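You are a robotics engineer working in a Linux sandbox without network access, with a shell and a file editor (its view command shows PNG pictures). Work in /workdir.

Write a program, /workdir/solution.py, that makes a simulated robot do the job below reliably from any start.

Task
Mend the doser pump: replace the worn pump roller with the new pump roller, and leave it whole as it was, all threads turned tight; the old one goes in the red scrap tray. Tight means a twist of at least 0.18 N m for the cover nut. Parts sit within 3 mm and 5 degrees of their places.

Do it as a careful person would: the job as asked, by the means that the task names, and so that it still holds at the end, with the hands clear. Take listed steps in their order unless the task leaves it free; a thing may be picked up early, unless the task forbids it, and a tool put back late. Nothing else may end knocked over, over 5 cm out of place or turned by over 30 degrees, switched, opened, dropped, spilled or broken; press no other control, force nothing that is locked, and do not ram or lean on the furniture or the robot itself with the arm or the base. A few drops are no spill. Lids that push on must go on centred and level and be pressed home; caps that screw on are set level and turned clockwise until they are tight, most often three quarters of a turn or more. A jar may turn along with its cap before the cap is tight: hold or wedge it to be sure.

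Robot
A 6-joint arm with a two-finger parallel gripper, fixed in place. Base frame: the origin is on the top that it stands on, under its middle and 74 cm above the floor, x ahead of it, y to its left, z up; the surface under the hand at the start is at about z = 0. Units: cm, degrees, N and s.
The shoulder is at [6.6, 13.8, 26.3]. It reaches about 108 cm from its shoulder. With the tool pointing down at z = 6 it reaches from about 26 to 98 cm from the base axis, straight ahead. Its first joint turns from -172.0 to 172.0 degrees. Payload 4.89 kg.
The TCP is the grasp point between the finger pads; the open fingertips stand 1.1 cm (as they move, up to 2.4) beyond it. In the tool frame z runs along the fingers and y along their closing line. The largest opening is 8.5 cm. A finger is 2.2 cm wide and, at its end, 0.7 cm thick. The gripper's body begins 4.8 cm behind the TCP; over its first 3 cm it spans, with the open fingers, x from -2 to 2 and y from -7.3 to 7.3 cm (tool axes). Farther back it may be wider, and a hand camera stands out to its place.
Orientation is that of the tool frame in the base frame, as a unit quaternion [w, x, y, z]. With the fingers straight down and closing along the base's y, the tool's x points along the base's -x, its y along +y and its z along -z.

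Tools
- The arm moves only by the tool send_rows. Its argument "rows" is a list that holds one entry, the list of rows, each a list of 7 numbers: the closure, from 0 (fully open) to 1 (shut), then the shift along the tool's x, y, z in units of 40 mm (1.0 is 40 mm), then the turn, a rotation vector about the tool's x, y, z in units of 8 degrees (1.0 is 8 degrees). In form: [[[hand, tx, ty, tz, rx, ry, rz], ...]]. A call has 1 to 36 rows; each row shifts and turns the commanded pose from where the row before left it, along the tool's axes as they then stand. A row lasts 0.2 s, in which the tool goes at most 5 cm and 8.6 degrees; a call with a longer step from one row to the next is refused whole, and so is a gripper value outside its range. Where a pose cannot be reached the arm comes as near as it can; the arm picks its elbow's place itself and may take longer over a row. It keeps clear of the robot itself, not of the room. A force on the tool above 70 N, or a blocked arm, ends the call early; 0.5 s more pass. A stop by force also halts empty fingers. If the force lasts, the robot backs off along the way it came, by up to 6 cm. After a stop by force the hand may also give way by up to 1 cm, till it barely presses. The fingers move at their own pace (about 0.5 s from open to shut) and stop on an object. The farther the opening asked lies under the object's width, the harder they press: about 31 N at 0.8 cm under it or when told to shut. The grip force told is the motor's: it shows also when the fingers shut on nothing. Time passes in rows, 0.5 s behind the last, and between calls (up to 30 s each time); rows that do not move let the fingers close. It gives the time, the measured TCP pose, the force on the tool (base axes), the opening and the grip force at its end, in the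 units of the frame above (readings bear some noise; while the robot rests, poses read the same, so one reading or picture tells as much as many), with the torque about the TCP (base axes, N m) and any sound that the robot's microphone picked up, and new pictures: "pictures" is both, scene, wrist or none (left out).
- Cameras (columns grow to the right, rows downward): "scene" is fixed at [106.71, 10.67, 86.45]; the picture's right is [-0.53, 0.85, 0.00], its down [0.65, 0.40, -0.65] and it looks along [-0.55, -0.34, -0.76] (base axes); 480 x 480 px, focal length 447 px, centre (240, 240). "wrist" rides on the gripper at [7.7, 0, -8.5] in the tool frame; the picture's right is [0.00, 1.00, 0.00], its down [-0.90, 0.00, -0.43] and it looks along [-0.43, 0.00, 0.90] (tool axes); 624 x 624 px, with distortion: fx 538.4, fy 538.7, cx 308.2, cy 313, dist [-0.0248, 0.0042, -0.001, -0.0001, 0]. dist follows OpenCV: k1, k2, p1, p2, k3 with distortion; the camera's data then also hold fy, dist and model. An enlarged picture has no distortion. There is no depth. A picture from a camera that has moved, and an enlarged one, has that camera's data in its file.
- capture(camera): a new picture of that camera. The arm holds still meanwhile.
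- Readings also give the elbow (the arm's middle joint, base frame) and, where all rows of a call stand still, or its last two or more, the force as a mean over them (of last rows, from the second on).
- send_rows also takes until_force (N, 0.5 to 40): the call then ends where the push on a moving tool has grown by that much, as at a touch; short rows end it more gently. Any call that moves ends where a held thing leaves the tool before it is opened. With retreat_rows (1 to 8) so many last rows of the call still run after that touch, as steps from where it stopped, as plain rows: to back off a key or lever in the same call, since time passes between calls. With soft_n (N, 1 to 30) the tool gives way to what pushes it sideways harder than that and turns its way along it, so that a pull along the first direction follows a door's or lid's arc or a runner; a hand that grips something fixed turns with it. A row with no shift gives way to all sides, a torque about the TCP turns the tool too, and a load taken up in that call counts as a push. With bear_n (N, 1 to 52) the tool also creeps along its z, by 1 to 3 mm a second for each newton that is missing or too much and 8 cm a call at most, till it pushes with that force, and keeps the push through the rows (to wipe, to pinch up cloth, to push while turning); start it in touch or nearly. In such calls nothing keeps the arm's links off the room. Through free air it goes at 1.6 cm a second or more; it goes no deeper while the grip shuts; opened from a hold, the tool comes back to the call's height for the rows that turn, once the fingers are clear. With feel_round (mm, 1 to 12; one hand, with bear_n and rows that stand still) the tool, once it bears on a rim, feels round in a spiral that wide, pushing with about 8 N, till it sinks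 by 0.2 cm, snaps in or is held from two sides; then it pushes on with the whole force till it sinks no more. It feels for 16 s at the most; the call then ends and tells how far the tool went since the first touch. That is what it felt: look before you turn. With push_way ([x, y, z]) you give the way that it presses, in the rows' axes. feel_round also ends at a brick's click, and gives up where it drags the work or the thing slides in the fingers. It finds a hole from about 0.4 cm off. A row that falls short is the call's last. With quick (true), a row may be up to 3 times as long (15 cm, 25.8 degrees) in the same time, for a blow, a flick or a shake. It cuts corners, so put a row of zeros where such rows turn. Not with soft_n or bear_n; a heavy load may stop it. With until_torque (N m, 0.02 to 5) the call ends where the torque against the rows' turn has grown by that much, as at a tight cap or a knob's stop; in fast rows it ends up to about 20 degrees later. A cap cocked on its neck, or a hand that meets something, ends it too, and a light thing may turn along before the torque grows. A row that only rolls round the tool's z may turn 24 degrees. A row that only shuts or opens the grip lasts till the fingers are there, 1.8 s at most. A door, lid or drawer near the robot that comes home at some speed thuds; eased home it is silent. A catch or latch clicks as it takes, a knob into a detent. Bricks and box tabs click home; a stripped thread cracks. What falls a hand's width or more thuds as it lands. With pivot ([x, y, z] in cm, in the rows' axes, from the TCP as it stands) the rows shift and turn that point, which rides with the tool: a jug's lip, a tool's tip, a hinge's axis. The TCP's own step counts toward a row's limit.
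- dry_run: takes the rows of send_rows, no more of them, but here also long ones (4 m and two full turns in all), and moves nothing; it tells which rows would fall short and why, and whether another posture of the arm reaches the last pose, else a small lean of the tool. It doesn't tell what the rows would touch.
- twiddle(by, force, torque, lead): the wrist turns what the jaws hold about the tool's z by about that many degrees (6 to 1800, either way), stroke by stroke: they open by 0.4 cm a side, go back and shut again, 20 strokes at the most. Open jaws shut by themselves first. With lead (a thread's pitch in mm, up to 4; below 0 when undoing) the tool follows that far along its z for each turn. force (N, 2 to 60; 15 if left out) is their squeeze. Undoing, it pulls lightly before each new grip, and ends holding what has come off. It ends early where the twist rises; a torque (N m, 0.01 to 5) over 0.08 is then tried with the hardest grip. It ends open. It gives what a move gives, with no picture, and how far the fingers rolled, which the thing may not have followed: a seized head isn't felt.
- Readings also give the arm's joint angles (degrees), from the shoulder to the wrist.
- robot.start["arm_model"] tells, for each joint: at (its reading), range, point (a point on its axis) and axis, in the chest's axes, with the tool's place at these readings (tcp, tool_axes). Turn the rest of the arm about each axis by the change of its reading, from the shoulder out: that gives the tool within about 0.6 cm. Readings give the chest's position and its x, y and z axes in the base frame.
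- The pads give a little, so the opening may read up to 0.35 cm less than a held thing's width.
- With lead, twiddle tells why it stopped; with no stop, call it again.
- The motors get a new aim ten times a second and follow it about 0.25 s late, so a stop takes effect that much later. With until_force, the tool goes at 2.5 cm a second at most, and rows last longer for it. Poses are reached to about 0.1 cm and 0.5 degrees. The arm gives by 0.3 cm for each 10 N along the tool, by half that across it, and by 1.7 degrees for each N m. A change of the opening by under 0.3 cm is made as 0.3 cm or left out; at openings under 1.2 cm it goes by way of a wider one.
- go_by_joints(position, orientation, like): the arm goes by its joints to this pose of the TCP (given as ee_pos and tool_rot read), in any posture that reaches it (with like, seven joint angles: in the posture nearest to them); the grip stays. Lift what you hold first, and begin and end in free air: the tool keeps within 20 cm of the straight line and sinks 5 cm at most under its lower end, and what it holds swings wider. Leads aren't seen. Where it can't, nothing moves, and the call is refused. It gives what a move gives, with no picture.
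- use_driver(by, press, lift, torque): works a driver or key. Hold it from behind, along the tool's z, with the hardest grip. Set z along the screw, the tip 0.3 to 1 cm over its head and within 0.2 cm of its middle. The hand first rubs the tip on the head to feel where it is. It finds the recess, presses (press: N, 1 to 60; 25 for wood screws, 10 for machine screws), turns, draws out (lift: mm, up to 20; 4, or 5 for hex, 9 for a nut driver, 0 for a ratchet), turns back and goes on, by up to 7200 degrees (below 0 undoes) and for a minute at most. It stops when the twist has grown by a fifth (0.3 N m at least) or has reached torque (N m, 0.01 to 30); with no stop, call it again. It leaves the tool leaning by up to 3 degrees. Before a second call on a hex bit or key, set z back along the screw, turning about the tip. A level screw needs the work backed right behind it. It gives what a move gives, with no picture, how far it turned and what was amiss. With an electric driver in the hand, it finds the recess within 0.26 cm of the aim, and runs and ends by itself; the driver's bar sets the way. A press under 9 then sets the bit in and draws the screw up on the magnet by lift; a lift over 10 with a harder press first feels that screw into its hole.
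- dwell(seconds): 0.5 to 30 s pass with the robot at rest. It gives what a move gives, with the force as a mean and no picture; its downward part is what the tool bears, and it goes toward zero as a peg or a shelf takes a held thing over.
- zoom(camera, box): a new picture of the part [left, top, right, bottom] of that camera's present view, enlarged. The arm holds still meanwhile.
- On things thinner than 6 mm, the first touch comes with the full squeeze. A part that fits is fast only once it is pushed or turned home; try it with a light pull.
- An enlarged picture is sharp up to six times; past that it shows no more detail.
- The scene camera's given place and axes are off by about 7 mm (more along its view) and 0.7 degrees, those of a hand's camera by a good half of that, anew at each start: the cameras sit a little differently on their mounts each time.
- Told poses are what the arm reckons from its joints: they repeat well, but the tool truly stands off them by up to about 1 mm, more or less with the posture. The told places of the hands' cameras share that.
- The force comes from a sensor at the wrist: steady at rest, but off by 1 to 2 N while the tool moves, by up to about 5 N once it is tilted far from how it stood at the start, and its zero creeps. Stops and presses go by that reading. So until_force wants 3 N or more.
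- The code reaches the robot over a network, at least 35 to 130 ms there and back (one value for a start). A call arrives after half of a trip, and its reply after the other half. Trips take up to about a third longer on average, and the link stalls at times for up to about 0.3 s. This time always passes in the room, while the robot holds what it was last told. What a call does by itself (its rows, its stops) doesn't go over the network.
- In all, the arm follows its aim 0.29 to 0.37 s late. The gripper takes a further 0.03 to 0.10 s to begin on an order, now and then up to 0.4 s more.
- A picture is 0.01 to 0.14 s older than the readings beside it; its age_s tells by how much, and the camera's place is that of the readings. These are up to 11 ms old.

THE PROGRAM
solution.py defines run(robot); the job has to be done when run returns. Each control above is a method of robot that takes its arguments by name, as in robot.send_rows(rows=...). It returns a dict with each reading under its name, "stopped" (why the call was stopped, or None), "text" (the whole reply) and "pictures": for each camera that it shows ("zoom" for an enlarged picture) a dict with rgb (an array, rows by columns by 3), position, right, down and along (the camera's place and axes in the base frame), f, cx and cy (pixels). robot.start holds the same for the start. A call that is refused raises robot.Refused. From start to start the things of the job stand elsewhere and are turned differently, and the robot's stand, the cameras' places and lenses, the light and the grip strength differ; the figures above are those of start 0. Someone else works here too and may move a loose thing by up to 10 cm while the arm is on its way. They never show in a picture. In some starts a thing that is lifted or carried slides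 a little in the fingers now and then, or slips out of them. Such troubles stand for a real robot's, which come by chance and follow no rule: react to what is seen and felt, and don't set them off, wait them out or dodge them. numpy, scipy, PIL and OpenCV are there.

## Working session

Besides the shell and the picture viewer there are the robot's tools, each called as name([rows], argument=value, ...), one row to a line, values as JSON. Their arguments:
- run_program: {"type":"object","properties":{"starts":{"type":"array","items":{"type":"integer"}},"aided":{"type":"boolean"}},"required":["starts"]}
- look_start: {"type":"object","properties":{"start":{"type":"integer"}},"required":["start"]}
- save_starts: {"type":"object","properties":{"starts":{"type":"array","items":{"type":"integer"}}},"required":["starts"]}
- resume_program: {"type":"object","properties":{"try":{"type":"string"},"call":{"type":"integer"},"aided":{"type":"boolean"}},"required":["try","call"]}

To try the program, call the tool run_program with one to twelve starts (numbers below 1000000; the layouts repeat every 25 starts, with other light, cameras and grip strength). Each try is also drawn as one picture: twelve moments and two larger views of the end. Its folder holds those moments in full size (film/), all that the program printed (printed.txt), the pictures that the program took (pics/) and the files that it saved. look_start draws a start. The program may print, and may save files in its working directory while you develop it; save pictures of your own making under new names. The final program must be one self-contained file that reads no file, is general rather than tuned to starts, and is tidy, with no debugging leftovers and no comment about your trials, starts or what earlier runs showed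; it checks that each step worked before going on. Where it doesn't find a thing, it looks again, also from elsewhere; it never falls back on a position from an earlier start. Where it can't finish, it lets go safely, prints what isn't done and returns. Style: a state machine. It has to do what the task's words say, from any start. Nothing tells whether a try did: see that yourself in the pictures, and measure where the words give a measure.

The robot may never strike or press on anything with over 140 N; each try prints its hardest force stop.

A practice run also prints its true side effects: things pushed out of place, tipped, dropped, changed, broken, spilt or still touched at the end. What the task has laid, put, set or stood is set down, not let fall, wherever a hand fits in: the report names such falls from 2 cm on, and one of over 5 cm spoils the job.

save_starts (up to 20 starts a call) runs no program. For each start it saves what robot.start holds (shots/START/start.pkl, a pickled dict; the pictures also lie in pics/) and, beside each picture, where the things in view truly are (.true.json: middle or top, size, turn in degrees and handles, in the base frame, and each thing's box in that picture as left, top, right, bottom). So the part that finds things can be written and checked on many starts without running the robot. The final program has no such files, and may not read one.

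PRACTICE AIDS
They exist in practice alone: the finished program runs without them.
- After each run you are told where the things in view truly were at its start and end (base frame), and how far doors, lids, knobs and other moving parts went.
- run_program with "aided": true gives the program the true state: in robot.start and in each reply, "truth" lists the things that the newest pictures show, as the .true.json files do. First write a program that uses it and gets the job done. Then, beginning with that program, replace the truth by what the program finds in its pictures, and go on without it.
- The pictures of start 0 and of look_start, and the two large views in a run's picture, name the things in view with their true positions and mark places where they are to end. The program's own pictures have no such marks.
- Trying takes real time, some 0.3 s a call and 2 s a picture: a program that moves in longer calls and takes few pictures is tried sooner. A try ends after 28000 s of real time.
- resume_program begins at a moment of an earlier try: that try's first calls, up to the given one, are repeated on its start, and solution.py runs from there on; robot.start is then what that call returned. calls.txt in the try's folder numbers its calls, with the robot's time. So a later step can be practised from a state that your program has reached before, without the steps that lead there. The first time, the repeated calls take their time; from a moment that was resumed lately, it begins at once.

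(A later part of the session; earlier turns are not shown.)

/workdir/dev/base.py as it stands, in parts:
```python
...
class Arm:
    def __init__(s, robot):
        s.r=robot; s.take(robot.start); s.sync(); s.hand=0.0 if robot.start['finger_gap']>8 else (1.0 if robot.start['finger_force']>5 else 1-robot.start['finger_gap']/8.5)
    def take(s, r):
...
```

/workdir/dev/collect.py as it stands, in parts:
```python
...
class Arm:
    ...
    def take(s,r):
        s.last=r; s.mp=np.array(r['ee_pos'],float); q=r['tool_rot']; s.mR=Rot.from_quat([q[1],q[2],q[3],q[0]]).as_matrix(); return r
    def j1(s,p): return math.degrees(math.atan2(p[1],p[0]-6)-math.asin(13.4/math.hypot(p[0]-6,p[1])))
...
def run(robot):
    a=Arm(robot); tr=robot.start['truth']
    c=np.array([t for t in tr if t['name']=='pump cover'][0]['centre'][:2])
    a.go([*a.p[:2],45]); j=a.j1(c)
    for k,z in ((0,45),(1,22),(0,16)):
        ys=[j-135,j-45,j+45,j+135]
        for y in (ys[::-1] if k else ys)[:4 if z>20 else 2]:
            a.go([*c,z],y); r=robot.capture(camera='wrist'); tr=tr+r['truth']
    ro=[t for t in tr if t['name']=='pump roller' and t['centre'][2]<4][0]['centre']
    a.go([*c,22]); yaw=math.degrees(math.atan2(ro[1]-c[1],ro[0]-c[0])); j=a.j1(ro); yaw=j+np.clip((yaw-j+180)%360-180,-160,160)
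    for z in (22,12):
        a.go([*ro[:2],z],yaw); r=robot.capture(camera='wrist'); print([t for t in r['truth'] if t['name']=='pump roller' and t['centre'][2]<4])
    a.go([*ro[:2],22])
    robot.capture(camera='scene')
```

```bash
cd /workdir; ls runs; tail -qn1 runs/0{09,1*,2*}*/printed.txt; cat runs/009*/printed.txt
```

```text
002_start0
003_start0
004_start0
005_start0
006_start0
007_start0
008_start0
009_start0
009_start1
009_start10
009_start11
009_start2
009_start3
009_start4
009_start5
009_start6
009_start7
009_start8
009_start9
real 47
real 50
real 46
real 53
real 50
real 53
real 48
real 49
real 53
real 46
real 52
real 50
[-0.01  0.09 -0.03] [ 0.11 -0.11  0.23]
[-0.03  0.06 -0.05] [0.21 0.24 0.18]
[-0.05  0.08 -0.06] [-0.32 -0.02  0.03]
[-0.03  0.07 -0.06] [-0.11 -0.12 -0.06]
[-0.02  0.07 -0.03] [ 0.01 -0.16  0.1 ]
[-0.06  0.06  0.02] [ 0.01 -0.16  0.1 ]
[-0.07  0.05  0.02] [-0.11 -0.12  0.05]
[-0.06  0.04  0.02] [-0.09  0.08  0.1 ]
[-0.07  0.05  0.01] [-0.11 -0.01  0.06]
[-0.05  0.02 -0.02] [-0.11 -0.01  0.06]
[-0.05  0.04 -0.02] [ 0.01 -0.16 -0.06]
[-0.06  0.03  0.03] [ 0.01 -0.16 -0.22]
[-0.11  0.1   0.  ] [-0.11 -0.    0.  ]
[{'name': 'pump roller', 'centre': [78.2, -17.8, 2.0], 'size': [2.5, 2.5, 2.4], 'yaw': 27.0, 'tilt': 0, 'foot_top_z': [0.8, 3.2]}]
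[-0.05  0.06  0.02] [-0.11 -0.    0.  ]
[{'name': 'pump roller', 'centre': [78.2, -17.8, 2.0], 'size': [2.5, 2.5, 2.4], 'yaw': 27.0, 'tilt': 0, 'foot_top_z': [0.8, 3.2]}]
[-0.05  0.03  0.  ] [-0.11 -0.    0.  ]
real 47
[-0.05  0.04 -0.01] [0. 0. 0.]
[ 0.   -0.01 -0.02] [ 0.11 -0.12  0.31]
[ 0.    0.   -0.03] [ 0.    0.   -0.02]
[0.   0.   0.02] [0.   0.   0.19]
[0.   0.   0.01] [ 0.   0.  -0.1]
[0.01 0.03 0.05] [ 0.   0.  -0.1]
[ 0.04 -0.01  0.04] [-0.   -0.11 -0.04]
[ 0.04 -0.02  0.02] [-0.16  0.   -0.02]
[ 0.05 -0.02  0.01] [0.12 0.11 0.08]
[ 0.01 -0.02  0.02] [0.12 0.11 0.08]
[ 0.01 -0.02  0.01] [-0.16  0.   -0.02]
[0.   0.   0.02] [-0.16  0.   -0.02]
[-0.07  0.06  0.02] [-0.01  0.32  0.25]
[{'name': 'pump roller', 'centre': [52.7, -6.7, 1.2], 'size': [2.5, 2.5, 2.4], 'yaw': -177.0, 'tilt': 0, 'foot_top_z': [0.0, 2.4]}]
[-0.08  0.02  0.08] [-0.01  0.32  0.08]
[{'name': 'pump roller', 'centre': [52.7, -6.7, 1.2], 'size': [2.5, 2.5, 2.4], 'yaw': -177.0, 'tilt': 0, 'foot_top_z': [0.0, 2.4]}]
[-0.04  0.    0.02] [-0.01  0.32  0.08]
real 50
[-0.02  0.06  0.02] [0. 0. 0.]
[-0.05  0.01  0.02] [-0.09 -0.13  0.19]
[-0.05  0.01  0.01] [ 0.25 -0.03 -0.13]
[-0.03  0.01 -0.02] [ 0.02 -0.11 -0.17]
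[-0.03  0.01  0.  ] [ 0.16  0.03 -0.29]
[-0.01  0.06  0.02] [ 0.16  0.03 -0.39]
[-0.01  0.07  0.01] [-0.07 -0.25 -0.28]
[-0.01  0.07  0.  ] [-0.19  0.13 -0.13]
[0.01 0.05 0.  ] [-0.13  0.09 -0.17]
[-0.06 -0.02  0.03] [-0.13  0.09 -0.05]
[-0.03  0.02  0.02] [ 0.03 -0.16 -0.29]
[-0.05  0.03  0.02] [ 0.03 -0.16 -0.29]
[-0.11 -0.02  0.  ] [-0.2   0.1  -0.04]
[{'name': 'pump roller', 'centre': [71.4, -30.8, 2.0], 'size': [2.5, 2.5, 2.4], 'yaw': -151.0, 'tilt': 0, 'foot_top_z': [0.8, 3.2]}]
[-0.1  -0.04  0.03] [-0.2   0.1  -0.04]
[{'name': 'pump roller', 'centre': [71.4, -30.8, 2.0], 'size': [2.5, 2.5, 2.4], 'yaw': -151.0, 'tilt': 0, 'foot_top_z': [0.8, 3.2]}]
[-0.08 -0.02 -0.02] [-0.2   0.1  -0.04]
real 46
[-0.03  0.   -0.01] [0.11 0.   0.11]
[ 0.   -0.02 -0.03] [-0.25  0.07 -0.05]
[ 0.   -0.02 -0.04] [-0.25  0.04 -0.01]
[ 0.   -0.02 -0.05] [-0.02  0.11 -0.05]
[ 0.01 -0.02 -0.06] [ 0.   0.  -0.1]
[-0.01  0.    0.02] [ 0.   0.  -0.1]
[-0.01 -0.01  0.02] [-0.13  0.09  0.08]
[ 0.   -0.02  0.02] [0.04 0.25 0.15]
[ 0.   -0.02  0.01] [-0.04  0.23  0.08]
[-0.02 -0.04  0.01] [-0.04  0.23  0.08]
[-0.04 -0.03  0.  ] [-0.13 -0.19  0.15]
[-0.05 -0.02  0.02] [-0.13 -0.19  0.15]
[-0.06 -0.01 -0.03] [-0.15 -0.07 -0.26]
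[{'name': 'pump roller', 'centre': [33.5, 3.7, 1.2], 'size': [2.5, 2.5, 2.4], 'yaw': 2.0, 'tilt': 0, 'foot_top_z': [0.0, 2.4]}]
[-0.11  0.02  0.04] [-0.15 -0.07 -0.26]
[{'name': 'pump roller', 'centre': [33.5, 3.7, 1.2], 'size': [2.5, 2.5, 2.4], 'yaw': 2.0, 'tilt': 0, 'foot_top_z': [0.0, 2.4]}]
[-0.02 -0.02 -0.03] [-0.15 -0.07 -0.26]
real 53
[-0.04  0.04  0.01] [ 0.11  0.11 -0.11]
[-0.06  0.04 -0.03] [-0.12 -0.34 -0.12]
[-0.02  0.    0.05] [ 0.08 -0.08 -0.09]
[-0.02  0.    0.04] [ 0.11 -0.   -0.01]
[-0.02  0.02  0.02] [-0.   -0.16 -0.09]
[-0.02  0.    0.05] [-0.   -0.16 -0.09]
[-0.02  0.    0.04] [-0.23  0.12 -0.01]
[-0.02  0.    0.03] [-0.08  0.24  0.07]
[-0.03  0.    0.09] [ 0.12  0.11 -0.01]
[-0.04  0.02  0.07] [ 0.11 -0.    0.11]
[-0.03  0.03  0.07] [ 0.08  0.08 -0.25]
[ 0.01  0.   -0.01] [ 0.08  0.08 -0.25]
[0.04 0.   0.03] [ 0.01  0.16 -0.13]
[{'name': 'pump roller', 'centre': [60.4, -3.3, 1.2], 'size': [2.5, 2.5, 2.4], 'yaw': 141.0, 'tilt': 0, 'foot_top_z': [0.0, 2.4]}]
[ 0.02 -0.07  0.02] [ 0.01  0.16 -0.13]
[{'name': 'pump roller', 'centre': [60.4, -3.3, 1.2], 'size': [2.5, 2.5, 2.4], 'yaw': 141.0, 'tilt': 0, 'foot_top_z': [0.0, 2.4]}]
[ 0.01 -0.05  0.05] [ 0.01  0.16 -0.13]
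real 50
[-0.03 -0.01 -0.01] [0.   0.11 0.11]
[-0.01  0.05 -0.07] [-0.22 -0.05 -0.15]
[ 0.    0.05 -0.08] [ 0.04 -0.16 -0.4 ]
[ 0.    0.05 -0.03] [ 0.05 -0.22 -0.4 ]
[ 0.    0.06 -0.04] [-0.12 -0.2  -0.14]
[ 0.04 -0.04 -0.01] [ 0.    0.   -0.14]
[ 0.04 -0.04 -0.01] [-0.11 -0.03 -0.04]
[ 0.04 -0.05 -0.02] [-0.04  0.16  0.02]
[ 0.04 -0.06 -0.04] [-0.03  0.11 -0.04]
[0.02 0.01 0.  ] [-0.03  0.11 -0.04]
[0.02 0.01 0.  ] [-0.06 -0.1  -0.4 ]
[0.02 0.01 0.01] [-0.06 -0.1  -0.4 ]
[ 0.04  0.06 -0.07] [-0.15 -0.05 -0.06]
[{'name': 'pump roller', 'centre': [25.1, 22.7, 2.0], 'size': [2.5, 2.5, 2.4], 'yaw': -127.0, 'tilt': 0, 'foot_top_z': [0.8, 3.2]}]
[ 0.05 -0.02  0.  ] [-0.15 -0.05 -0.06]
[{'name': 'pump roller', 'centre': [25.1, 22.7, 2.0], 'size': [2.5, 2.5, 2.4], 'yaw': -127.0, 'tilt': 0, 'foot_top_z': [0.8, 3.2]}]
[ 0.02  0.07 -0.05] [-0.15 -0.05 -0.06]
real 53
[0.01 0.01 0.02] [0. 0. 0.]
[-0.02 -0.04  0.  ] [-0.25  0.2  -0.  ]
[-0.01 -0.04 -0.02] [ 0.07  0.09 -0.11]
[-0.01 -0.04 -0.04] [-0.01  0.11 -0.  ]
[ 0.   -0.04 -0.04] [-0.02  0.16 -0.02]
[ 0.04 -0.03  0.04] [-0.02  0.16 -0.02]
[ 0.04 -0.03  0.03] [ 0.    0.   -0.12]
[ 0.03 -0.03  0.02] [ 0.    0.   -0.02]
[ 0.03 -0.04  0.01] [0.1  0.13 0.11]
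[ 0.04 -0.03  0.06] [0.1  0.13 0.11]
[ 0.04 -0.03  0.06] [-0.07 -0.09 -0.02]
[-0.01 -0.01  0.04] [ 0.    0.   -0.02]
[ 0.   -0.01 -0.02] [ 0.01 -0.26 -0.3 ]
[{'name': 'pump roller', 'centre': [66.3, -27.9, 1.2], 'size': [2.5, 2.5, 2.4], 'yaw': 81.0, 'tilt': 0, 'foot_top_z': [0.0, 2.4]}]
[ 0.02 -0.02  0.07] [ 0.01 -0.26 -0.3 ]
[{'name': 'pump roller', 'centre': [66.3, -27.9, 1.2], 'size': [2.5, 2.5, 2.4], 'yaw': 81.0, 'tilt': 0, 'foot_top_z': [0.0, 2.4]}]
[-0.01 -0.01  0.05] [ 0.01 -0.26 -0.3 ]
real 48
[-0.02  0.01  0.02] [0. 0. 0.]
[-0.02  0.04 -0.01] [0.2  0.26 0.22]
[-0.02  0.05 -0.02] [ 0.    0.   -0.16]
[-0.02  0.05 -0.04] [ 0.11  0.02 -0.12]
[-0.01  0.04 -0.03] [0.07 0.09 0.16]
[-0.04  0.04  0.06] [0.07 0.09 0.16]
[-0.04  0.04  0.05] [ 0.02 -0.11 -0.01]
[-0.04  0.03  0.03] [-0.16 -0.02  0.16]
[-0.03  0.02  0.03] [-0.02  0.11 -0.01]
[-0.02  0.01  0.05] [-0.02  0.11  0.11]
[-0.03  0.02  0.04] [-0.16 -0.02 -0.16]
[-0.09  0.04  0.01] [-0.07 -0.09 -0.16]
[-0.03  0.02  0.  ] [ 0.16 -0.02  0.02]
[{'name': 'pump roller', 'centre': [55.1, -28.3, 1.2], 'size': [2.5, 2.5, 2.4], 'yaw': 47.0, 'tilt': 0, 'foot_top_z': [0.0, 2.4]}]
[0.02 0.01 0.06] [ 0.16 -0.02  0.02]
[{'name': 'pump roller', 'centre': [55.1, -28.3, 1.2], 'size': [2.5, 2.5, 2.4], 'yaw': 47.0, 'tilt': 0, 'foot_top_z': [0.0, 2.4]}]
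[-0.01  0.05  0.03] [ 0.16 -0.02  0.02]
real 49
[-0.03  0.02  0.02] [0.   0.11 0.  ]
[-0.02 -0.01  0.03] [ 0.04 -0.23  0.09]
[-0.02  0.    0.02] [ 0.12 -0.23 -0.09]
[-0.01  0.    0.01] [ 0.04 -0.23 -0.13]
[-0.01  0.01  0.01] [-0.07 -0.09 -0.02]
[-0.06 -0.03  0.03] [-0.07 -0.09 -0.02]
[-0.07 -0.03  0.02] [ 0.15 -0.21 -0.02]
[-0.07 -0.04  0.02] [ 0.25 -0.04 -0.09]
[-0.07 -0.04  0.01] [-0.09 -0.13  0.09]
[-0.02  0.06  0.01] [-0.09 -0.13  0.09]
[-0.03  0.01  0.01] [ 0.25 -0.04 -0.18]
[-0.03  0.03  0.02] [ 0.25 -0.04 -0.18]
[ 0.    0.08 -0.02] [ 0.1  -0.06 -0.02]
[{'name': 'pump roller', 'centre': [35.3, 13.3, 2.0], 'size': [2.5, 2.5, 2.4], 'yaw': 95.0, 'tilt': 0, 'foot_top_z': [0.8, 3.2]}]
[-0.02 -0.02  0.03] [ 0.1  -0.06 -0.02]
[{'name': 'pump roller', 'centre': [35.3, 13.3, 2.0], 'size': [2.5, 2.5, 2.4], 'yaw': 95.0, 'tilt': 0, 'foot_top_z': [0.8, 3.2]}]
[-0.02  0.04  0.02] [ 0.1  -0.06 -0.02]
real 53
[-0.04  0.06 -0.04] [0. 0. 0.]
[-0.04  0.   -0.04] [ 0.12 -0.1   0.27]
[-0.04  0.01 -0.06] [0.   0.   0.09]
[-0.04  0.02 -0.07] [0.11 0.01 0.04]
[-0.04  0.03 -0.08] [-0.01  0.16 -0.  ]
[-0.08 -0.02 -0.05] [-0.01  0.16 -0.  ]
[-0.08 -0.01 -0.06] [ 0.12 -0.1   0.04]
[-0.08 -0.01 -0.07] [-0.16 -0.01  0.16]
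[-0.09  0.   -0.01] [-0.01  0.11 -0.19]
[-0.09  0.03  0.  ] [-0.01  0.11 -0.07]
[-0.1   0.04 -0.01] [-0.16 -0.01  0.09]
[-0.09  0.05 -0.03] [-0.16 -0.01  0.09]
[-0.06  0.03 -0.08] [0.07 0.09 0.19]
[{'name': 'pump roller', 'centre': [64.9, -36.6, 1.2], 'size': [2.5, 2.5, 2.4], 'yaw': 178.0, 'tilt': 0, 'foot_top_z': [0.0, 2.4]}]
[-0.03  0.05 -0.03] [0.07 0.09 0.26]
[{'name': 'pump roller', 'centre': [64.9, -36.6, 1.2], 'size': [2.5, 2.5, 2.4], 'yaw': 178.0, 'tilt': 0, 'foot_top_z': [0.0, 2.4]}]
[-0.04  0.03 -0.03] [0.07 0.09 0.26]
real 46
[-0.04 -0.02 -0.01] [0.   0.   0.11]
[-0.04 -0.01 -0.05] [-0.14  0.22 -0.04]
[-0.04  0.   -0.07] [0.  0.  0.1]
[-0.04  0.   -0.03] [ 0.    0.   -0.16]
[-0.03  0.   -0.04] [ 0.    0.   -0.06]
[0.01 0.   0.04] [ 0.    0.   -0.15]
[0.01 0.   0.04] [ 0.01 -0.11 -0.16]
[0.01 0.   0.03] [-0.09  0.07  0.01]
[0.01 0.   0.02] [ 0.1   0.13 -0.16]
[-0.02 -0.03 -0.01] [ 0.22  0.14 -0.16]
[-0.03 -0.02 -0.01] [-0.09  0.07  0.01]
[-0.01 -0.04  0.  ] [-0.09  0.07  0.01]
[-0.02 -0.01 -0.01] [ 0.15  0.17 -0.19]
[{'name': 'pump roller', 'centre': [43.2, 6.9, 1.2], 'size': [2.5, 2.5, 2.4], 'yaw': 50.0, 'tilt': 90, 'foot_top_z': [-0.5, 2.8]}]
[-0.05 -0.08  0.04] [ 0.15  0.17 -0.19]
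[{'name': 'pump roller', 'centre': [43.2, 6.9, 1.2], 'size': [2.5, 2.5, 2.4], 'yaw': 50.0, 'tilt': 90, 'foot_top_z': [-0.5, 2.8]}]
[-0.02 -0.04  0.02] [ 0.16  0.01 -0.19]
real 52
[-0.01  0.04 -0.01] [0. 0. 0.]
[-0.03 -0.04 -0.01] [ 0.12 -0.11 -0.12]
[-0.03 -0.03 -0.01] [ 0.08  0.08 -0.13]
[-0.03 -0.02 -0.03] [-0.    0.11 -0.12]
[-0.03 -0.02  0.04] [-0.16 -0.    0.04]
[ 0.01 -0.02  0.02] [-0.16 -0.    0.04]
[ 0.01 -0.01  0.01] [0.   0.   0.11]
[ 0.   -0.01  0.  ] [-0.    0.16 -0.29]
[ 0.   -0.01 -0.02] [0.23 0.   0.11]
[0.   0.01 0.05] [0.23 0.   0.11]
[0.   0.02 0.05] [-0.    0.16 -0.13]
[0.   0.02 0.01] [-0.    0.16 -0.13]
[ 0.02 -0.06  0.09] [-0.26 -0.02  0.11]
[{'name': 'pump roller', 'centre': [48.7, -1.8, 1.2], 'size': [2.5, 2.5, 2.4], 'yaw': 21.0, 'tilt': 0, 'foot_top_z': [0.0, 2.4]}]
[-0.03 -0.06  0.05] [-0.26 -0.02  0.11]
[{'name': 'pump roller', 'centre': [48.7, -1.8, 1.2], 'size': [2.5, 2.5, 2.4], 'yaw': 21.0, 'tilt': 0, 'foot_top_z': [0.0, 2.4]}]
[-0.05 -0.02 -0.01] [-0.26 -0.02  0.11]
real 50tail: cannot open 'runs/01**/printed.txt' for reading: No such file or directory
tail: cannot open 'runs/02**/printed.txt' for reading: No such file or directory
```

```bash
cd /workdir; cat > dev/ld.py <<'E'
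import pickle, cv2, numpy as np, json, glob
from PIL import Image
def load(d):
    log=pickle.load(open(f'/workdir/runs/{d}/log.pkl','rb'))
    for n,k,r in log:
        for p in (r.get('pictures') or {}).values(): p['rgb']=cv2.imdecode(p['rgb'],cv2.IMREAD_UNCHANGED)
    return log
def pics(log,cams=('wrist','zoom')):
    out=[]; last=None
    for i,(n,k,r) in enumerate(log):
        if 'ee_pos' in r: last=r
        for c,p in (r.get('pictures') or {}).items():
            if c in cams: out.append(dict(i=i,pic=p,read=last,truth=r.get('truth'),cam=c))
    return out
def mont(ims,cols,size,name='m.png'):
    W=Image.new('RGB',(size*min(cols,len(ims)),size*((len(ims)+cols-1)//cols)))
    for i,x in enumerate(ims): W.paste(Image.fromarray(np.ascontiguousarray(x)).convert('RGB').resize((size,size),Image.LANCZOS),((i%cols)*size,(i//cols)*size))
    W.save('/workdir/'+name)
E
cd dev; python3 -c "
from ld import *
ims=[]
for s in (8,3,7):
    P=pics(load(f'009_start{s}'))
    ims+=[P[i]['pic']['rgb'] for i in (1,2,3,4,12)]
mont(ims,5,390)
"
```

```text
(no output)
```

View /workdir/m.png

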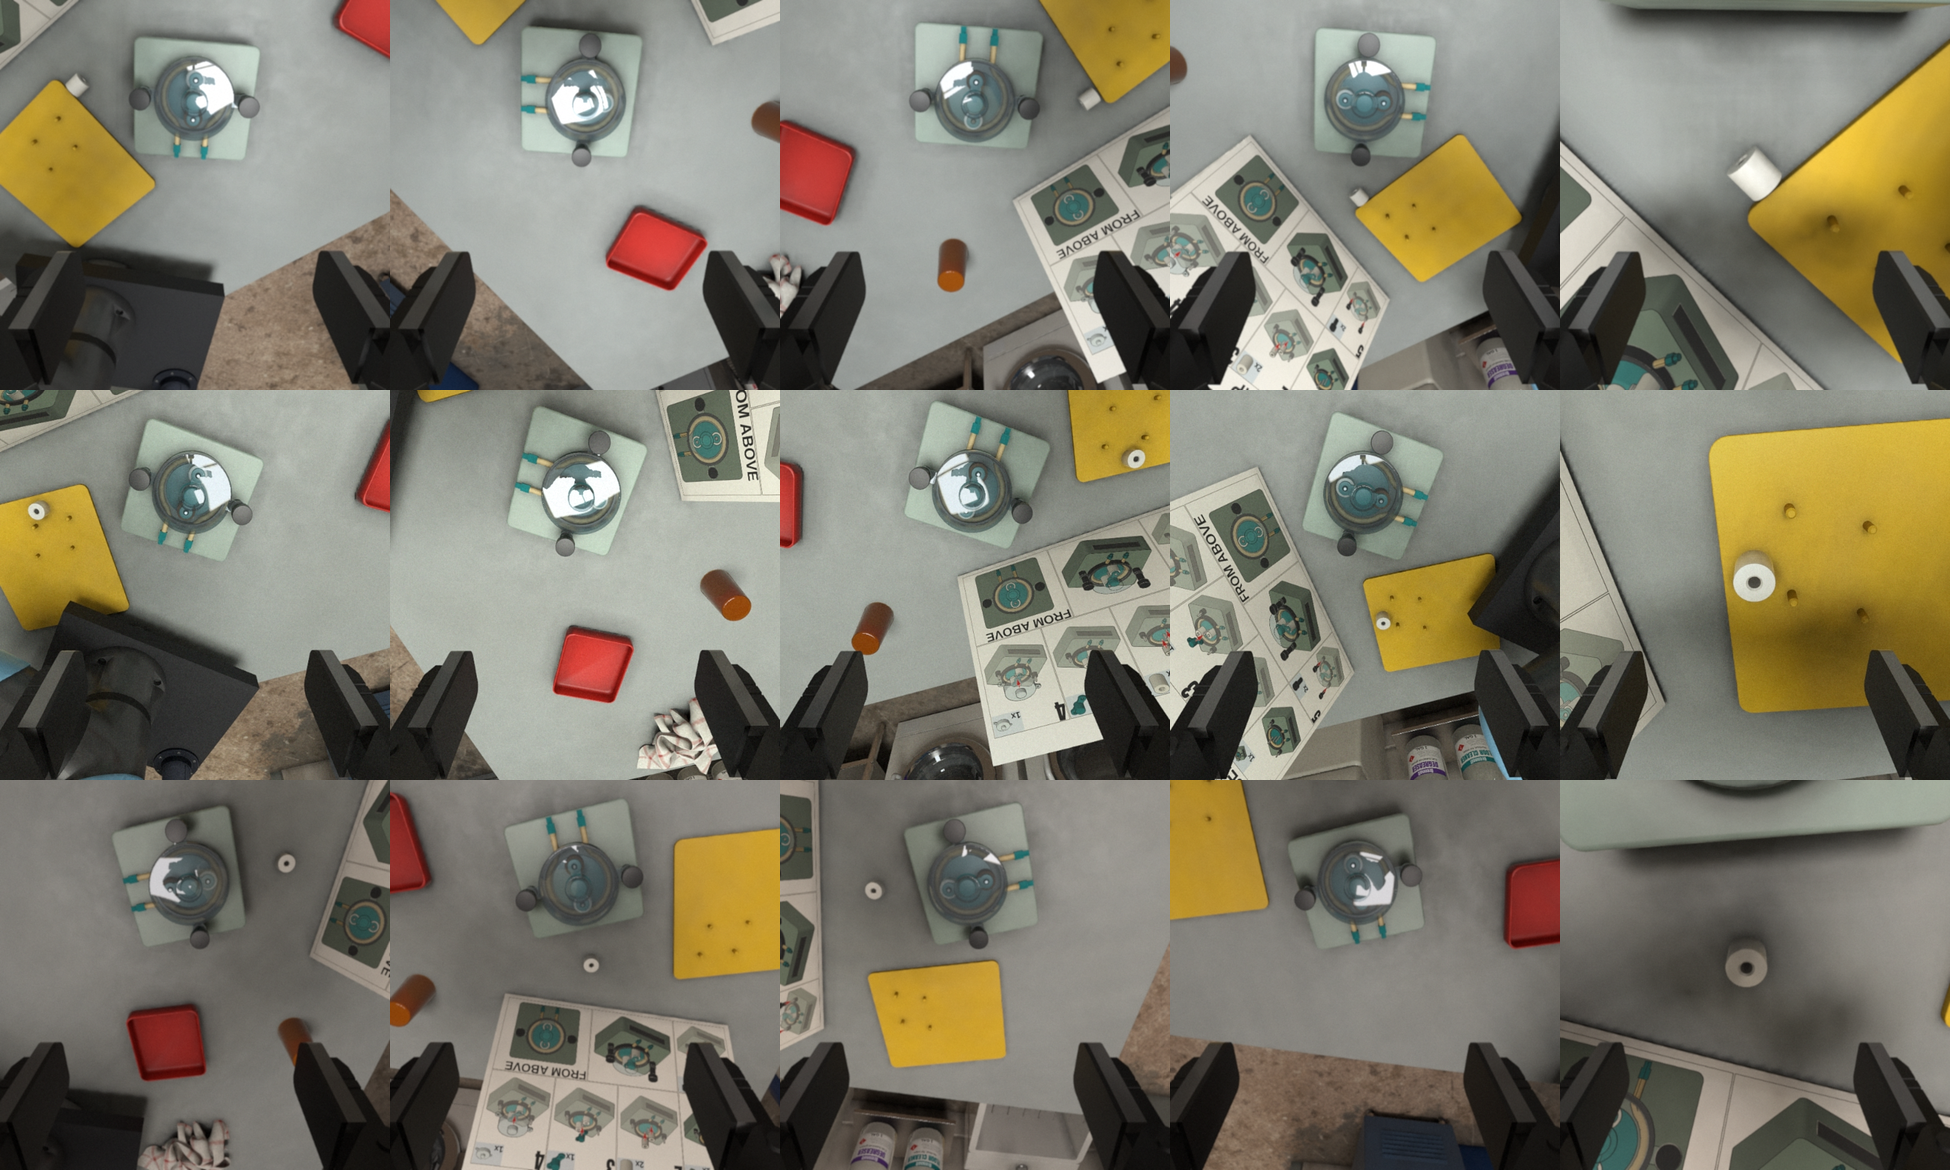

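```bash
cd /workdir; mkdir -p src; cat > src/a_head.py <<'E'
"""Mend the doser pump: swap its worn roller for the new one and close it up again.

Parts are found by fitting the edges of simple solid models to the hand camera's pictures.
Units are cm, degrees, N and N m; places are in the base frame unless a name says otherwise.
"""
import math

import cv2
import numpy as np
from scipy import ndimage
from scipy.spatial.transform import Rotation

UP = np.array([0.0, 0.0, 1.0])


class Trouble(Exception):
    """A step cannot be done."""


# ---------------------------------------------------------------- geometry

def unit(vector):
    return vector / np.maximum(np.linalg.norm(vector, axis=-1, keepdims=True), 1e-9)


def wrap(angle, period=360.0):
    return (angle + period / 2) % period - period / 2


def turn(axis, angle):
    return Rotation.from_euler(axis, angle, degrees=True).as_matrix()


def bearing(vector):
    return math.degrees(math.atan2(vector[1], vector[0]))


def heading(angle):
    return np.array([math.cos(math.radians(angle)), math.sin(math.radians(angle)), 0.0])


def raised(place, z):
    return np.array([place[0], place[1], z], float)


def apart(one, other):
    """Level distance between two places."""
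    return math.hypot(one[0] - other[0], one[1] - other[1])


class Pose:
    """A rigid placement: rotation matrix and origin."""

    def __init__(self, pos=(0, 0, 0), rot=np.eye(3)):
        self.pos = np.array(pos, float)
        self.rot = np.array(rot, float)

    def __matmul__(self, other):
        return Pose(self.apply(other.pos), self.rot @ other.rot)

    def apply(self, points):
        return np.asarray(points, float) @ self.rot.T + self.pos

    def inverse(self):
        return Pose(-self.rot.T @ self.pos, self.rot.T)

    def nudged(self, step):
        """Shifted by step[:3] and turned about its origin by step[3:] (radians, outer axes)."""
        return Pose(self.pos + step[:3], cv2.Rodrigues(np.array(step[3:], float))[0] @ self.rot)

    @property
    def axis(self):
        return self.rot[:, 2]

    @property
    def yaw(self):
        return bearing(self.rot[:, 0])

    @property
    def tilt(self):
        return math.degrees(math.acos(np.clip(self.rot[2, 2], -1, 1)))


E
cat > src/b_shape.py <<'E'
# ---------------------------------------------------------------- models

def circle(x, y, radius, z):
    count = int(np.clip(22 * radius, 14, 72))
    angle = (np.arange(count) + 0.5) * 2 * np.pi / count
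    cos, sin, zero = np.cos(angle), np.sin(angle), np.zeros(count)
    return np.c_[x + radius * cos, y + radius * sin, z + zero], np.c_[-sin, cos, zero]


def line(start, end, spacing=0.3):
    start, end = np.array(start, float), np.array(end, float)
    count = max(2, round(np.linalg.norm(end - start) / spacing))
    share = (np.arange(count)[:, None] + 0.5) / count
    return start + share * (end - start), np.tile(unit(end - start), (count, 1))


class Shape:
    """Edges of a thing: upright drums (x, y, radius, foot, top) and marks (points, tangents).

    Drums hide what lies behind them, glass drums do not."""

    def __init__(self, drums=(), glass=(), marks=()):
        self.drums, self.glass, self.marks = list(drums), list(glass), list(marks)

    def __add__(self, other):
        return Shape(self.drums + other.drums, self.glass + other.glass, self.marks + other.marks)

    def at(self, x, y, z):
        def shifted(drums):
            return [(a + x, b + y, r, foot + z, top + z) for a, b, r, foot, top in drums]
        marks = [(points + (x, y, z), tangents) for points, tangents in self.marks]
        return Shape(shifted(self.drums), shifted(self.glass), marks)

    def outline(self, eye):
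        """Points and tangents of the edges seen from eye, all in the shape's frame."""
        edges = list(self.marks)
        for x, y, radius, foot, top in self.drums + self.glass:
            edges += [circle(x, y, radius, foot), circle(x, y, radius, top)]
            distance = apart(eye, (x, y))
            if distance > 1.5 * radius:
                spread = math.degrees(math.acos(radius / distance))
                for side in (-spread, spread):
                    at = (x, y, 0) + radius * heading(bearing(eye[:2] - (x, y)) + side)
                    edges.append(line(raised(at, foot), raised(at, top)))
        points, tangents = (np.vstack(column) for column in zip(*edges))
        seen = ~self.hides(points, eye)
        return points[seen], tangents[seen]

    def hides(self, points, eye):
        way = eye - points
        way[np.abs(way) < 1e-9] = 1e-9
        hidden = np.zeros(len(points), bool)
        for x, y, radius, foot, top in self.drums:
            off = points[:, :2] - (x, y)
            a, b = (way[:, :2] ** 2).sum(1), (off * way[:, :2]).sum(1)
            root = np.sqrt(np.maximum(b * b - a * ((off ** 2).sum(1) - (radius - 0.02) ** 2), 0))
            ends = np.sort((np.array([[foot + 0.02], [top - 0.02]]) - points[:, 2]) / way[:, 2], axis=0)
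            enter = np.maximum(np.maximum((-b - root) / a, ends[0]), 0)
            hidden |= np.minimum((-b + root) / a, ends[1]) > enter
        return hidden


E
cat > src/c_view.py <<'E'
# ---------------------------------------------------------------- pictures

def tip_length(gap):
    """How far the fingertips stand beyond the TCP at this opening."""
    return float(np.interp(gap, [0, 2.5, 4, 5.5, 7, 8.5], [2.4, 2.36, 2.22, 1.98, 1.62, 1.1]))


def sample(image, pixels):
    flat = pixels.reshape(-1, 2).astype(np.float32)
    padded = np.pad(flat, ((0, -len(flat) % 1024), (0, 0))).reshape(-1, 1024, 2)
    values = cv2.remap(image, padded, None, cv2.INTER_LINEAR, borderMode=cv2.BORDER_REPLICATE)
    return values.reshape(-1, *image.shape[2:])[:len(flat)].reshape(*pixels.shape[:-1], *image.shape[2:])


class View:
    """A picture with its camera; tool and gap tell where the fingers block a hand camera."""

    def __init__(self, picture, tool=None, gap=None, mount=np.zeros(6)):
        self.rgb = np.asarray(picture["rgb"], np.float32)
        self.focal = np.array([picture["f"], picture.get("fy", picture["f"])])
        self.centre = np.array([picture["cx"], picture["cy"]]) - 0.5
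        self.dist = np.array(picture.get("dist", np.zeros(5)), float)
        axes = np.column_stack([picture["right"], picture["down"], picture["along"]])
        self.told = Pose(picture["position"], Rotation.from_matrix(axes).as_matrix())
        self.tool, self.gap = tool, gap
        self.camera = self.mounted(mount)
        self.slopes = {}

    def mounted(self, mount):
        return self.told @ Pose().nudged(mount)

    def project(self, points, camera=None):
        camera = camera or self.camera
        local = (points - camera.pos) @ camera.rot
        depth = np.maximum(local[..., 2], 0.1)
        x, y = np.clip(local[..., 0] / depth, -1.5, 1.5), np.clip(local[..., 1] / depth, -1.5, 1.5)
        k1, k2, p1, p2, k3 = self.dist
        r2 = x * x + y * y
        gain = 1 + r2 * (k1 + r2 * (k2 + r2 * k3))
        bent = np.stack([x * gain + 2 * p1 * x * y + p2 * (r2 + 2 * x * x),
                         y * gain + p1 * (r2 + 2 * y * y) + 2 * p2 * x * y], -1)
        return bent * self.focal + self.centre

    def scale(self, place):
        """Pixels per cm at a place."""
        return self.focal[0] / np.linalg.norm(place - self.camera.pos)

    def shows(self, points):
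        pixels = self.project(points)
        shown = ((pixels > 3) & (pixels < np.array(self.rgb.shape[1::-1]) - 4)).all(-1)
        if self.tool is None:
            return shown
        to_tool = self.tool.inverse()
        eye = to_tool.apply(self.camera.pos)
        way = to_tool.apply(points) - eye
        way[np.abs(way) < 1e-9] = 1e-9
        half, tip = self.gap / 2, tip_length(self.gap)
        for side in (1, -1):
            for corners in ([(-1.3, half - 0.08, -6), (1.3, half + 1.0, tip + 0.15)],
                            [(-1.3, half + 0.5, -6), (1.3, half + 1.8, tip - 1.2)],
                            [(-2.2, half - 0.3, -6), (2.2, half + 4.0, tip - 3.6)]):
                low, high = ((np.array(corner) * (1, side, 1) - eye) / way for corner in corners)
                enter, leave = np.minimum(low, high).max(-1), np.maximum(low, high).min(-1)
                shown &= ~((enter < leave) & (enter < 1))
        return shown

    def slope(self, blur):
        """Colour gradients across and down at this blur, and the level of their grain."""
        if blur not in self.slopes:
            smooth = cv2.GaussianBlur(self.rgb, (0, 0), blur)
            across, down = (cv2.Scharr(smooth, cv2.CV_32F, *way, scale=blur / 32) for way in ((1, 0), (0, 1)))
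            grain = np.percentile(np.sqrt((across ** 2 + down ** 2).sum(-1)), 35)
            self.slopes[blur] = across, down, max(float(grain), 0.25)
        return self.slopes[blur]

    def strength(self, pixels, normals, blur):
        """Gradient along the normals less that across them, in units of the grain."""
        across, down, grain = self.slope(blur)
        gx, gy = sample(across, pixels), sample(down, pixels)
        nx, ny = normals[..., :1], normals[..., 1:]
        along = np.linalg.norm(gx * nx + gy * ny, axis=-1)
        return (along - np.linalg.norm(gy * nx - gx * ny, axis=-1)) / grain

    def edges(self, shape, pose):
        """The shape's visible edge points in its own frame, their pixels and picture normals."""
        points, tangents = shape.outline(pose.inverse().apply(self.camera.pos))
        shown = self.shows(pose.apply(points))
        points, tangents = points[shown], tangents[shown]
        pixels = self.project(pose.apply(points))
        run = unit(self.project(pose.apply(points + 0.01 * tangents)) - pixels)
        return points, pixels, run[:, ::-1] * (1, -1)

    def match(self, shape, pose, reach):
        """For each edge point, the picture's best edge within reach pixels along its normal."""
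        points, pixels, normals = self.edges(shape, pose)
        if len(points) == 0:
            return points, pixels, normals, np.zeros(0)
        steps = np.arange(-reach - 1, reach + 1.1, 0.5)
        probes = pixels[:, None] + steps[:, None] * normals[:, None]
        side = 1.5 * normals[:, None, ::-1] * (1, -1)
        profile = sum(self.strength(probes + k * side, normals[:, None], 1.0) for k in (-1, 0, 1)) / 3
        before, middle, after = profile[:, :-2], profile[:, 1:-1], profile[:, 2:]
        peaks = np.where((middle >= before) & (middle > after), np.maximum(middle, 0), 0)
        best = np.argmax(np.sqrt(peaks) * np.exp(-(steps[1:-1] / reach) ** 2), axis=1)
        index = np.arange(len(points)), best
        bend = np.minimum(before[index] - 2 * middle[index] + after[index], -1e-6)
        offset = steps[1:-1][best] + np.clip(0.25 * (before[index] - after[index]) / bend, -0.5, 0.5)
        return points, pixels + offset[:, None] * normals, normals, np.clip((peaks[index] - 1.2) / 3, 0, 1)

    def agreement(self, shape, pose):
        """Share of the shape's visible edge points that lie on an edge of the picture."""
        slack = max(1.3, 0.05 * self.scale(pose.pos))
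        points, found, normals, weights = self.match(shape, pose, math.ceil(slack) + 1)
        if len(points) < 12:
            return 0.0
        miss = np.linalg.norm(found - self.project(pose.apply(points)), axis=1)
        return float(np.mean(np.minimum(2 * weights, 1) * (miss < slack)))


def fit(shape, pose, views, slack, reach=0.4, mount=None):
    """Move the pose till the shape's edges lie on the pictures' edges.

    slack holds how far it may shift (cm) and turn (degrees) along and about x, y and z.
    With mount, the hand camera's mounting error is fitted too and returned with the pose."""
    spread = np.r_[slack[:3], np.radians(slack[3:])]
    state = np.zeros(6)
    if mount is not None:
        spread = np.r_[spread, [0.5] * 3, [0.012] * 3]
        state = np.r_[state, mount]
    spread = np.maximum(spread, 1e-5)
    for share in (1, 1, 0.6, 0.35, 0.2, 0):
        widths = [max(2, round(share * reach * view.scale(pose.pos))) for view in views]
        matches = [view.match(shape, pose.nudged(state[:6]), width) for view, width in zip(views, widths)]
        trust = np.concatenate([match[3] for match in matches])
        softness = np.concatenate([np.full(len(match[3]), 0.3 * width) for match, width in zip(matches, widths)])

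        def misses(values):
            placed = pose.nudged(values[:6])
            cameras = [None if mount is None else view.mounted(values[6:]) for view in views]
            return np.concatenate([((view.project(placed.apply(points), camera) - found) * normals).sum(1)
                                   for view, camera, (points, found, normals, _) in zip(views, cameras, matches)])

        miss = misses(state)
        slopes = np.column_stack([(misses(state + step) - miss) / 1e-4 for step in 1e-4 * np.eye(len(state))])
        step = np.zeros(len(state))
        for _ in range(5):
            weighted = slopes.T * trust / (1 + ((miss + slopes @ step) / softness) ** 2) / 4
            step = -np.linalg.solve(weighted @ slopes + np.diag(spread ** -2), weighted @ miss + state / spread ** 2)
        state = state + step
        if mount is not None:
            for view in views:
                view.camera = view.mounted(state[6:])
    placed = pose.nudged(state[:6])
    return placed if mount is None else (placed, state[6:])


E
cat > dev/v.py <<'E'
import sys,glob; sys.path.insert(0,'/workdir/dev')
from ld import *
for f in sorted(glob.glob('/workdir/src/*.py')): exec(compile(open(f).read(),f,'exec'))
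np.set_printoptions(precision=3,suppress=True,linewidth=160)
def toolpose(r):
    q=r['tool_rot']; return Pose(r['ee_pos'],Rotation.from_quat([q[1],q[2],q[3],q[0]]).as_matrix())
def mkview(p,mount=np.zeros(6)):
    if p['cam']=='scene': return View(p['pic'])
    return View(p['pic'],toolpose(p['read']),p['read']['finger_gap'],mount)
def truepump(tr):
    g=lambda n:[t for t in tr if t['name']==n]
    pts=[t['centre'][:2] for t in g('cover nut')+g('pump cover')+g('rotor bridge')+g('worn pump roller')+[t for t in g('pump roller') if t['centre'][2]>5]]
    return Pose([*np.mean(pts,0),0],turn('z',g('doser pump')[0]['yaw']))
def draw(v,items,box=None,k=2):
    im=cv2.resize(v.rgb.astype(np.uint8),None,fx=k,fy=k,interpolation=cv2.INTER_CUBIC)
    for shape,pose in items:
        _,px,_=v.edges(shape,pose)
        for u in px: cv2.circle(im,tuple(np.round(((u+0.5)*k-0.5)*16).astype(int)),16,(255,0,255),-1,cv2.LINE_AA,4)
    if box is not None:
        c=(v.project(np.array(box[0],float))*k).astype(int); h=int(box[1]*k*v.scale(np.array(box[0],float)))
        im=np.pad(im,((2*h,2*h),(2*h,2*h),(0,0)))[c[1]+h:c[1]+3*h,c[0]+h:c[0]+3*h]
    return im
def oldview(d,n,mount):
    p=json.load(open(f'/workdir/runs/{d}/pics/{n}.json')); p['rgb']=np.array(Image.open(f'/workdir/runs/{d}/pics/{n}.png').convert('RGB')); return View(p,mount=mount)
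E
cat > dev/t1.py <<'E'
exec(open('/workdir/dev/v.py').read())
import time
HEAD=Shape([(0,0,1.3,2.4,3.8)])
M=HEAD.at(6.8,0,7.7)+HEAD.at(-6.8,0,7.7)
out={}
for s in range(12):
    log=load(f'009_start{s}'); P=pics(log); tp=truepump(log[0][2]['truth']); V=[mkview(p) for p in P[1:11]]
    t=time.time()
    pose,m=fit(M,tp,V,[1,1,0,0,0,3],reach=0.9,mount=np.zeros(6))
    pose,m=fit(M,pose,V,[1,1,0,0,0,3],reach=0.2,mount=m)
    print(s,pose.pos-tp.pos,round(wrap(pose.yaw-tp.yaw),2),m[:3],np.degrees(m[3:]),np.round([v.agreement(M,pose) for v in V],1),round(time.time()-t,1))
    out[s]=(pose.pos,pose.rot,m)
    if s==0: mont([draw(V[i],[(M,pose)]) for i in (4,5,8)],3,640)
pickle.dump(out,open('/workdir/dev/cal.pkl','wb'))
E
python3 dev/t1.py; cat runs/005_start0/pics/060_zoom.json
```

```text
0 [0.172 0.033 0.   ] 0.56 [0.255 0.013 0.228] [-0.371  0.181  0.008] [0.8 0.9 0.8 0.9 0.8 0.8 0.8 0.7 0.8 0.6] 0.7
1 [-0.028 -0.117  0.   ] -0.16 [ 0.246 -0.227  0.484] [0.193 0.38  0.123] [0.9 0.9 0.8 0.9 0.7 0.8 0.7 0.8 0.8 0.6] 0.6
2 [0.043 0.099 0.   ] 0.36 [0.232 0.078 0.13 ] [-0.242  0.094 -0.067] [0.8 0.9 0.8 0.9 0.8 0.8 0.8 0.8 0.7 0.7] 0.6
3 [ 0.116 -0.04  -0.   ] -0.22 [-0.198 -0.475 -0.921] [-0.446  0.274  0.224] [0.9 0.9 0.9 0.9 0.8 0.8 0.8 0.9 0.6 0.8] 0.5
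4 [ 0.032 -0.093 -0.   ] -0.25 [-0.233 -0.126 -0.624] [ 0.136 -0.392 -0.092] [0.9 0.9 0.9 0.9 0.8 0.7 0.8 0.7 0.6 0.8] 0.6
5 [ 0.131 -0.012  0.   ] 0.37 [-0.101  0.078  0.266] [-0.137 -0.008  0.089] [0.9 0.9 0.9 0.9 0.8 0.8 0.7 0.8 0.8 0.5] 0.5
6 [ 0.039 -0.052  0.   ] -0.24 [-0.138  0.117  0.374] [-0.079  0.308  0.069] [0.9 0.8 0.9 0.9 0.8 0.8 0.7 0.8 0.6 0.7] 0.6
7 [ 0.122  0.003 -0.   ] -0.27 [ 0.373 -0.352 -0.558] [ 0.04   0.235 -0.026] [0.7 0.9 0.8 0.9 0.8 0.8 0.8 0.7 0.7 0.6] 0.6
8 [-0.025  0.036 -0.   ] -0.01 [-0.193  0.055 -0.364] [ 0.012 -0.134 -0.01 ] [0.9 0.9 0.9 0.9 0.8 0.7 0.8 0.7 0.6 0.8] 0.6
9 [-0.102 -0.075  0.   ] -0.74 [-0.268  0.225  0.163] [-0.127 -0.04   0.031] [0.9 0.9 0.9 0.9 0.8 0.7 0.8 0.7 0.6 0.7] 0.6
10 [-0.051 -0.125 -0.   ] 0.0 [-0.083 -0.157 -0.53 ] [ 0.048 -0.42  -0.116] [0.8 0.9 0.9 0.9 0.8 0.8 0.8 0.8 0.8 0.6] 0.6
11 [-0.044 -0.045  0.   ] 0.15 [-0.555  0.13   0.22 ] [0.188 0.085 0.138] [0.8 0.8 0.9 0.8 0.8 0.8 0.8 0.8 0.6 0.7] 0.6
{"position": [44.67, -20.62, 27.78], "right": [-0.1401, 0.9901, 0.0006], "down": [0.8924, 0.126, 0.4333], "along": [0.4288, 0.0613, -0.9013], "f": 793.5, "cx": 309.2, "cy": 308.5, "age_s": 0.016}
```

View /workdir/m.png

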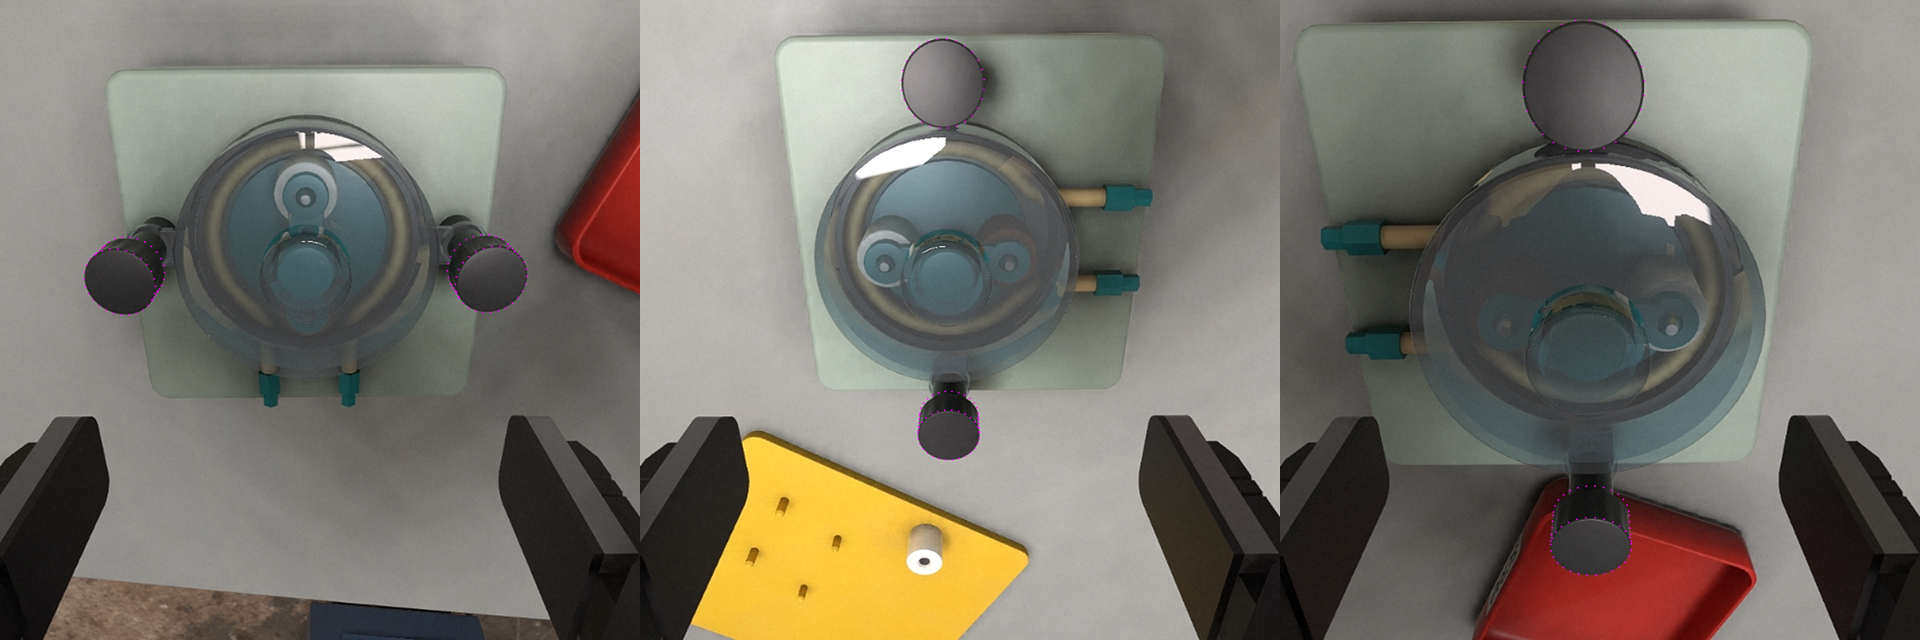

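```bash
cd /workdir; cat > dev/t2.py <<'E'
exec(open('/workdir/dev/v.py').read())
cal=pickle.load(open('/workdir/dev/cal.pkl','rb'))
pos,rot,m=cal[0]; pump=Pose(pos,rot)
def score(shape,pose,V):
    t=0
    for v in V:
        _,px,n=v.edges(shape,pose)
        if len(px): t+=np.sqrt(np.maximum(v.strength(px,n,1.2),0)).mean()
    return t
def dims(name,build,p,VP,rng=0.2):
    p=dict(p)
    for it,r in enumerate((rng,rng/2,rng/4)):
        for k in p:
            xs=p[k]+np.linspace(-r,r,21); sc=[sum(score(build(**{**p,k:x}),pose,V) for pose,V in VP) for x in xs]
            p[k]=round(float(xs[np.argmax(sc)]),3)
    print(name,p); return build(**p)
o=lambda n:oldview('005_start0',n,m)
open_=[o(n) for n in ('114_zoom','117_zoom','142_zoom','145_zoom','130_wrist')]
ring=dims('ring',lambda ro,ri,z,z0:Shape([(0,0,ro,z0,z)],marks=[circle(0,0,ri,z)]),dict(ro=5.2,ri=4.6,z=7.2,z0=5.8),[(pump,open_)],0.3)
posts=dims('posts',lambda r,z,d:Shape([(d,0,r,5.8,z),(-d,0,r,5.8,z)]),dict(r=0.8,z=7.2,d=6.8),[(pump,open_)])
studs=dims('studs',lambda r,z:Shape([(6.8,0,r,7.2,z),(-6.8,0,r,7.2,z)]),dict(r=0.28,z=9.4),[(pump,open_)],0.12)
rol=dims('roller',lambda r,z,h,d:Shape([(0,d,r,6.2,z)],marks=[circle(0,d,h,z)]),dict(r=1.25,z=8.6,h=0.42,d=2.5),[(pump,open_)],0.1)
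pin=dims('pin',lambda r,z:Shape([(0,-2.5,r,6.2,z)]),dict(r=0.3,z=9.3),[(pump,open_[2:4])],0.12)
br=[o(n) for n in ('085_zoom','089_zoom')]
bridge=dims('bridge',lambda r,z,re,ze,h,w:Shape([(0,0,r,9.1,z),(0,2.5,re,8.6,ze),(0,-2.5,re,8.6,ze)],marks=[circle(0,2.5,h,ze),circle(0,-2.5,h,ze)]+[line((a*w,b*1,ze),(a*w,b*1.8,ze)) for a in(1,-1) for b in (1,-1)]),dict(r=1.1,z=10.7,re=0.9,ze=9.1,h=0.42,w=0.65),[(pump,br)],0.15)
cv_=[o(n) for n in ('060_zoom','063_zoom')]
cover=dims('cover',lambda r,z,rk,zk,re,ze:Shape(glass=[(0,0,r,7.2,z),(0,0,rk,z,zk),(6.8,0,re,7.2,ze),(-6.8,0,re,7.2,ze)]),dict(r=5.2,z=10,rk=1.7,zk=11.6,re=1.0,ze=7.7),[(pump,cv_)],0.1)
VP=[(Pose(*cal[s][:2]),[mkview(p,cal[s][2]) for p in pics(load(f'009_start{s}'))[5:11]]) for s in (0,1,4,6)]
nut=dims('nut',lambda r,z,zh,rs,d:Shape([(a*d,0,r,zh,z) for a in (1,-1)]+[(a*d,0,rs,7.7,zh) for a in (1,-1)]),dict(r=1.3,z=11.5,zh=10.3,rs=0.8,d=6.8),VP,0.15)
def body(w,y0,y1,z): return Shape(marks=[line((-w+1,y,z),(w-1,y,z),0.5) for y in (y0,y1)]+[line((x,y0+1,z),(x,y1-1,z),0.5) for x in (w,-w)])
bd=dims('body',body,dict(w=8.4,y0=-9,y1=7,z=5.7),VP,0.4)
A=ring+posts+studs+rol+bd
mont([draw(open_[2],[(A+pin,pump)]),draw(open_[3],[(A+pin,pump)]),draw(br[1],[(bridge,pump)]),draw(cv_[1],[(cover,pump)]),draw(VP[0][1][0],[(nut+bd,pump)]),draw(VP[0][1][4],[(nut+bd,pump)])],3,640)
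E
python3 dev/t2.py
```

```text
ring {'ro': 5.192, 'ri': 4.585, 'z': 7.14, 'z0': 5.71}
posts {'r': 0.89, 'z': 7.145, 'd': 6.76}
studs {'r': 0.301, 'z': 9.19}
roller {'r': 1.255, 'z': 8.523, 'h': 0.51, 'd': 2.46}
pin {'r': 0.264, 'z': 9.237}
bridge {'r': 1.052, 'z': 10.613, 're': 0.911, 'ze': 9.047, 'h': 0.375, 'w': 0.729}
cover {'r': 5.135, 'z': 9.913, 'rk': 1.59, 'zk': 11.558, 're': 0.927, 'ze': 7.737}
nut {'r': 1.296, 'z': 11.5, 'zh': 10.27, 'rs': 0.77, 'd': 6.808}
body {'w': 8.32, 'y0': -8.98, 'y1': 6.87, 'z': 5.6}
```

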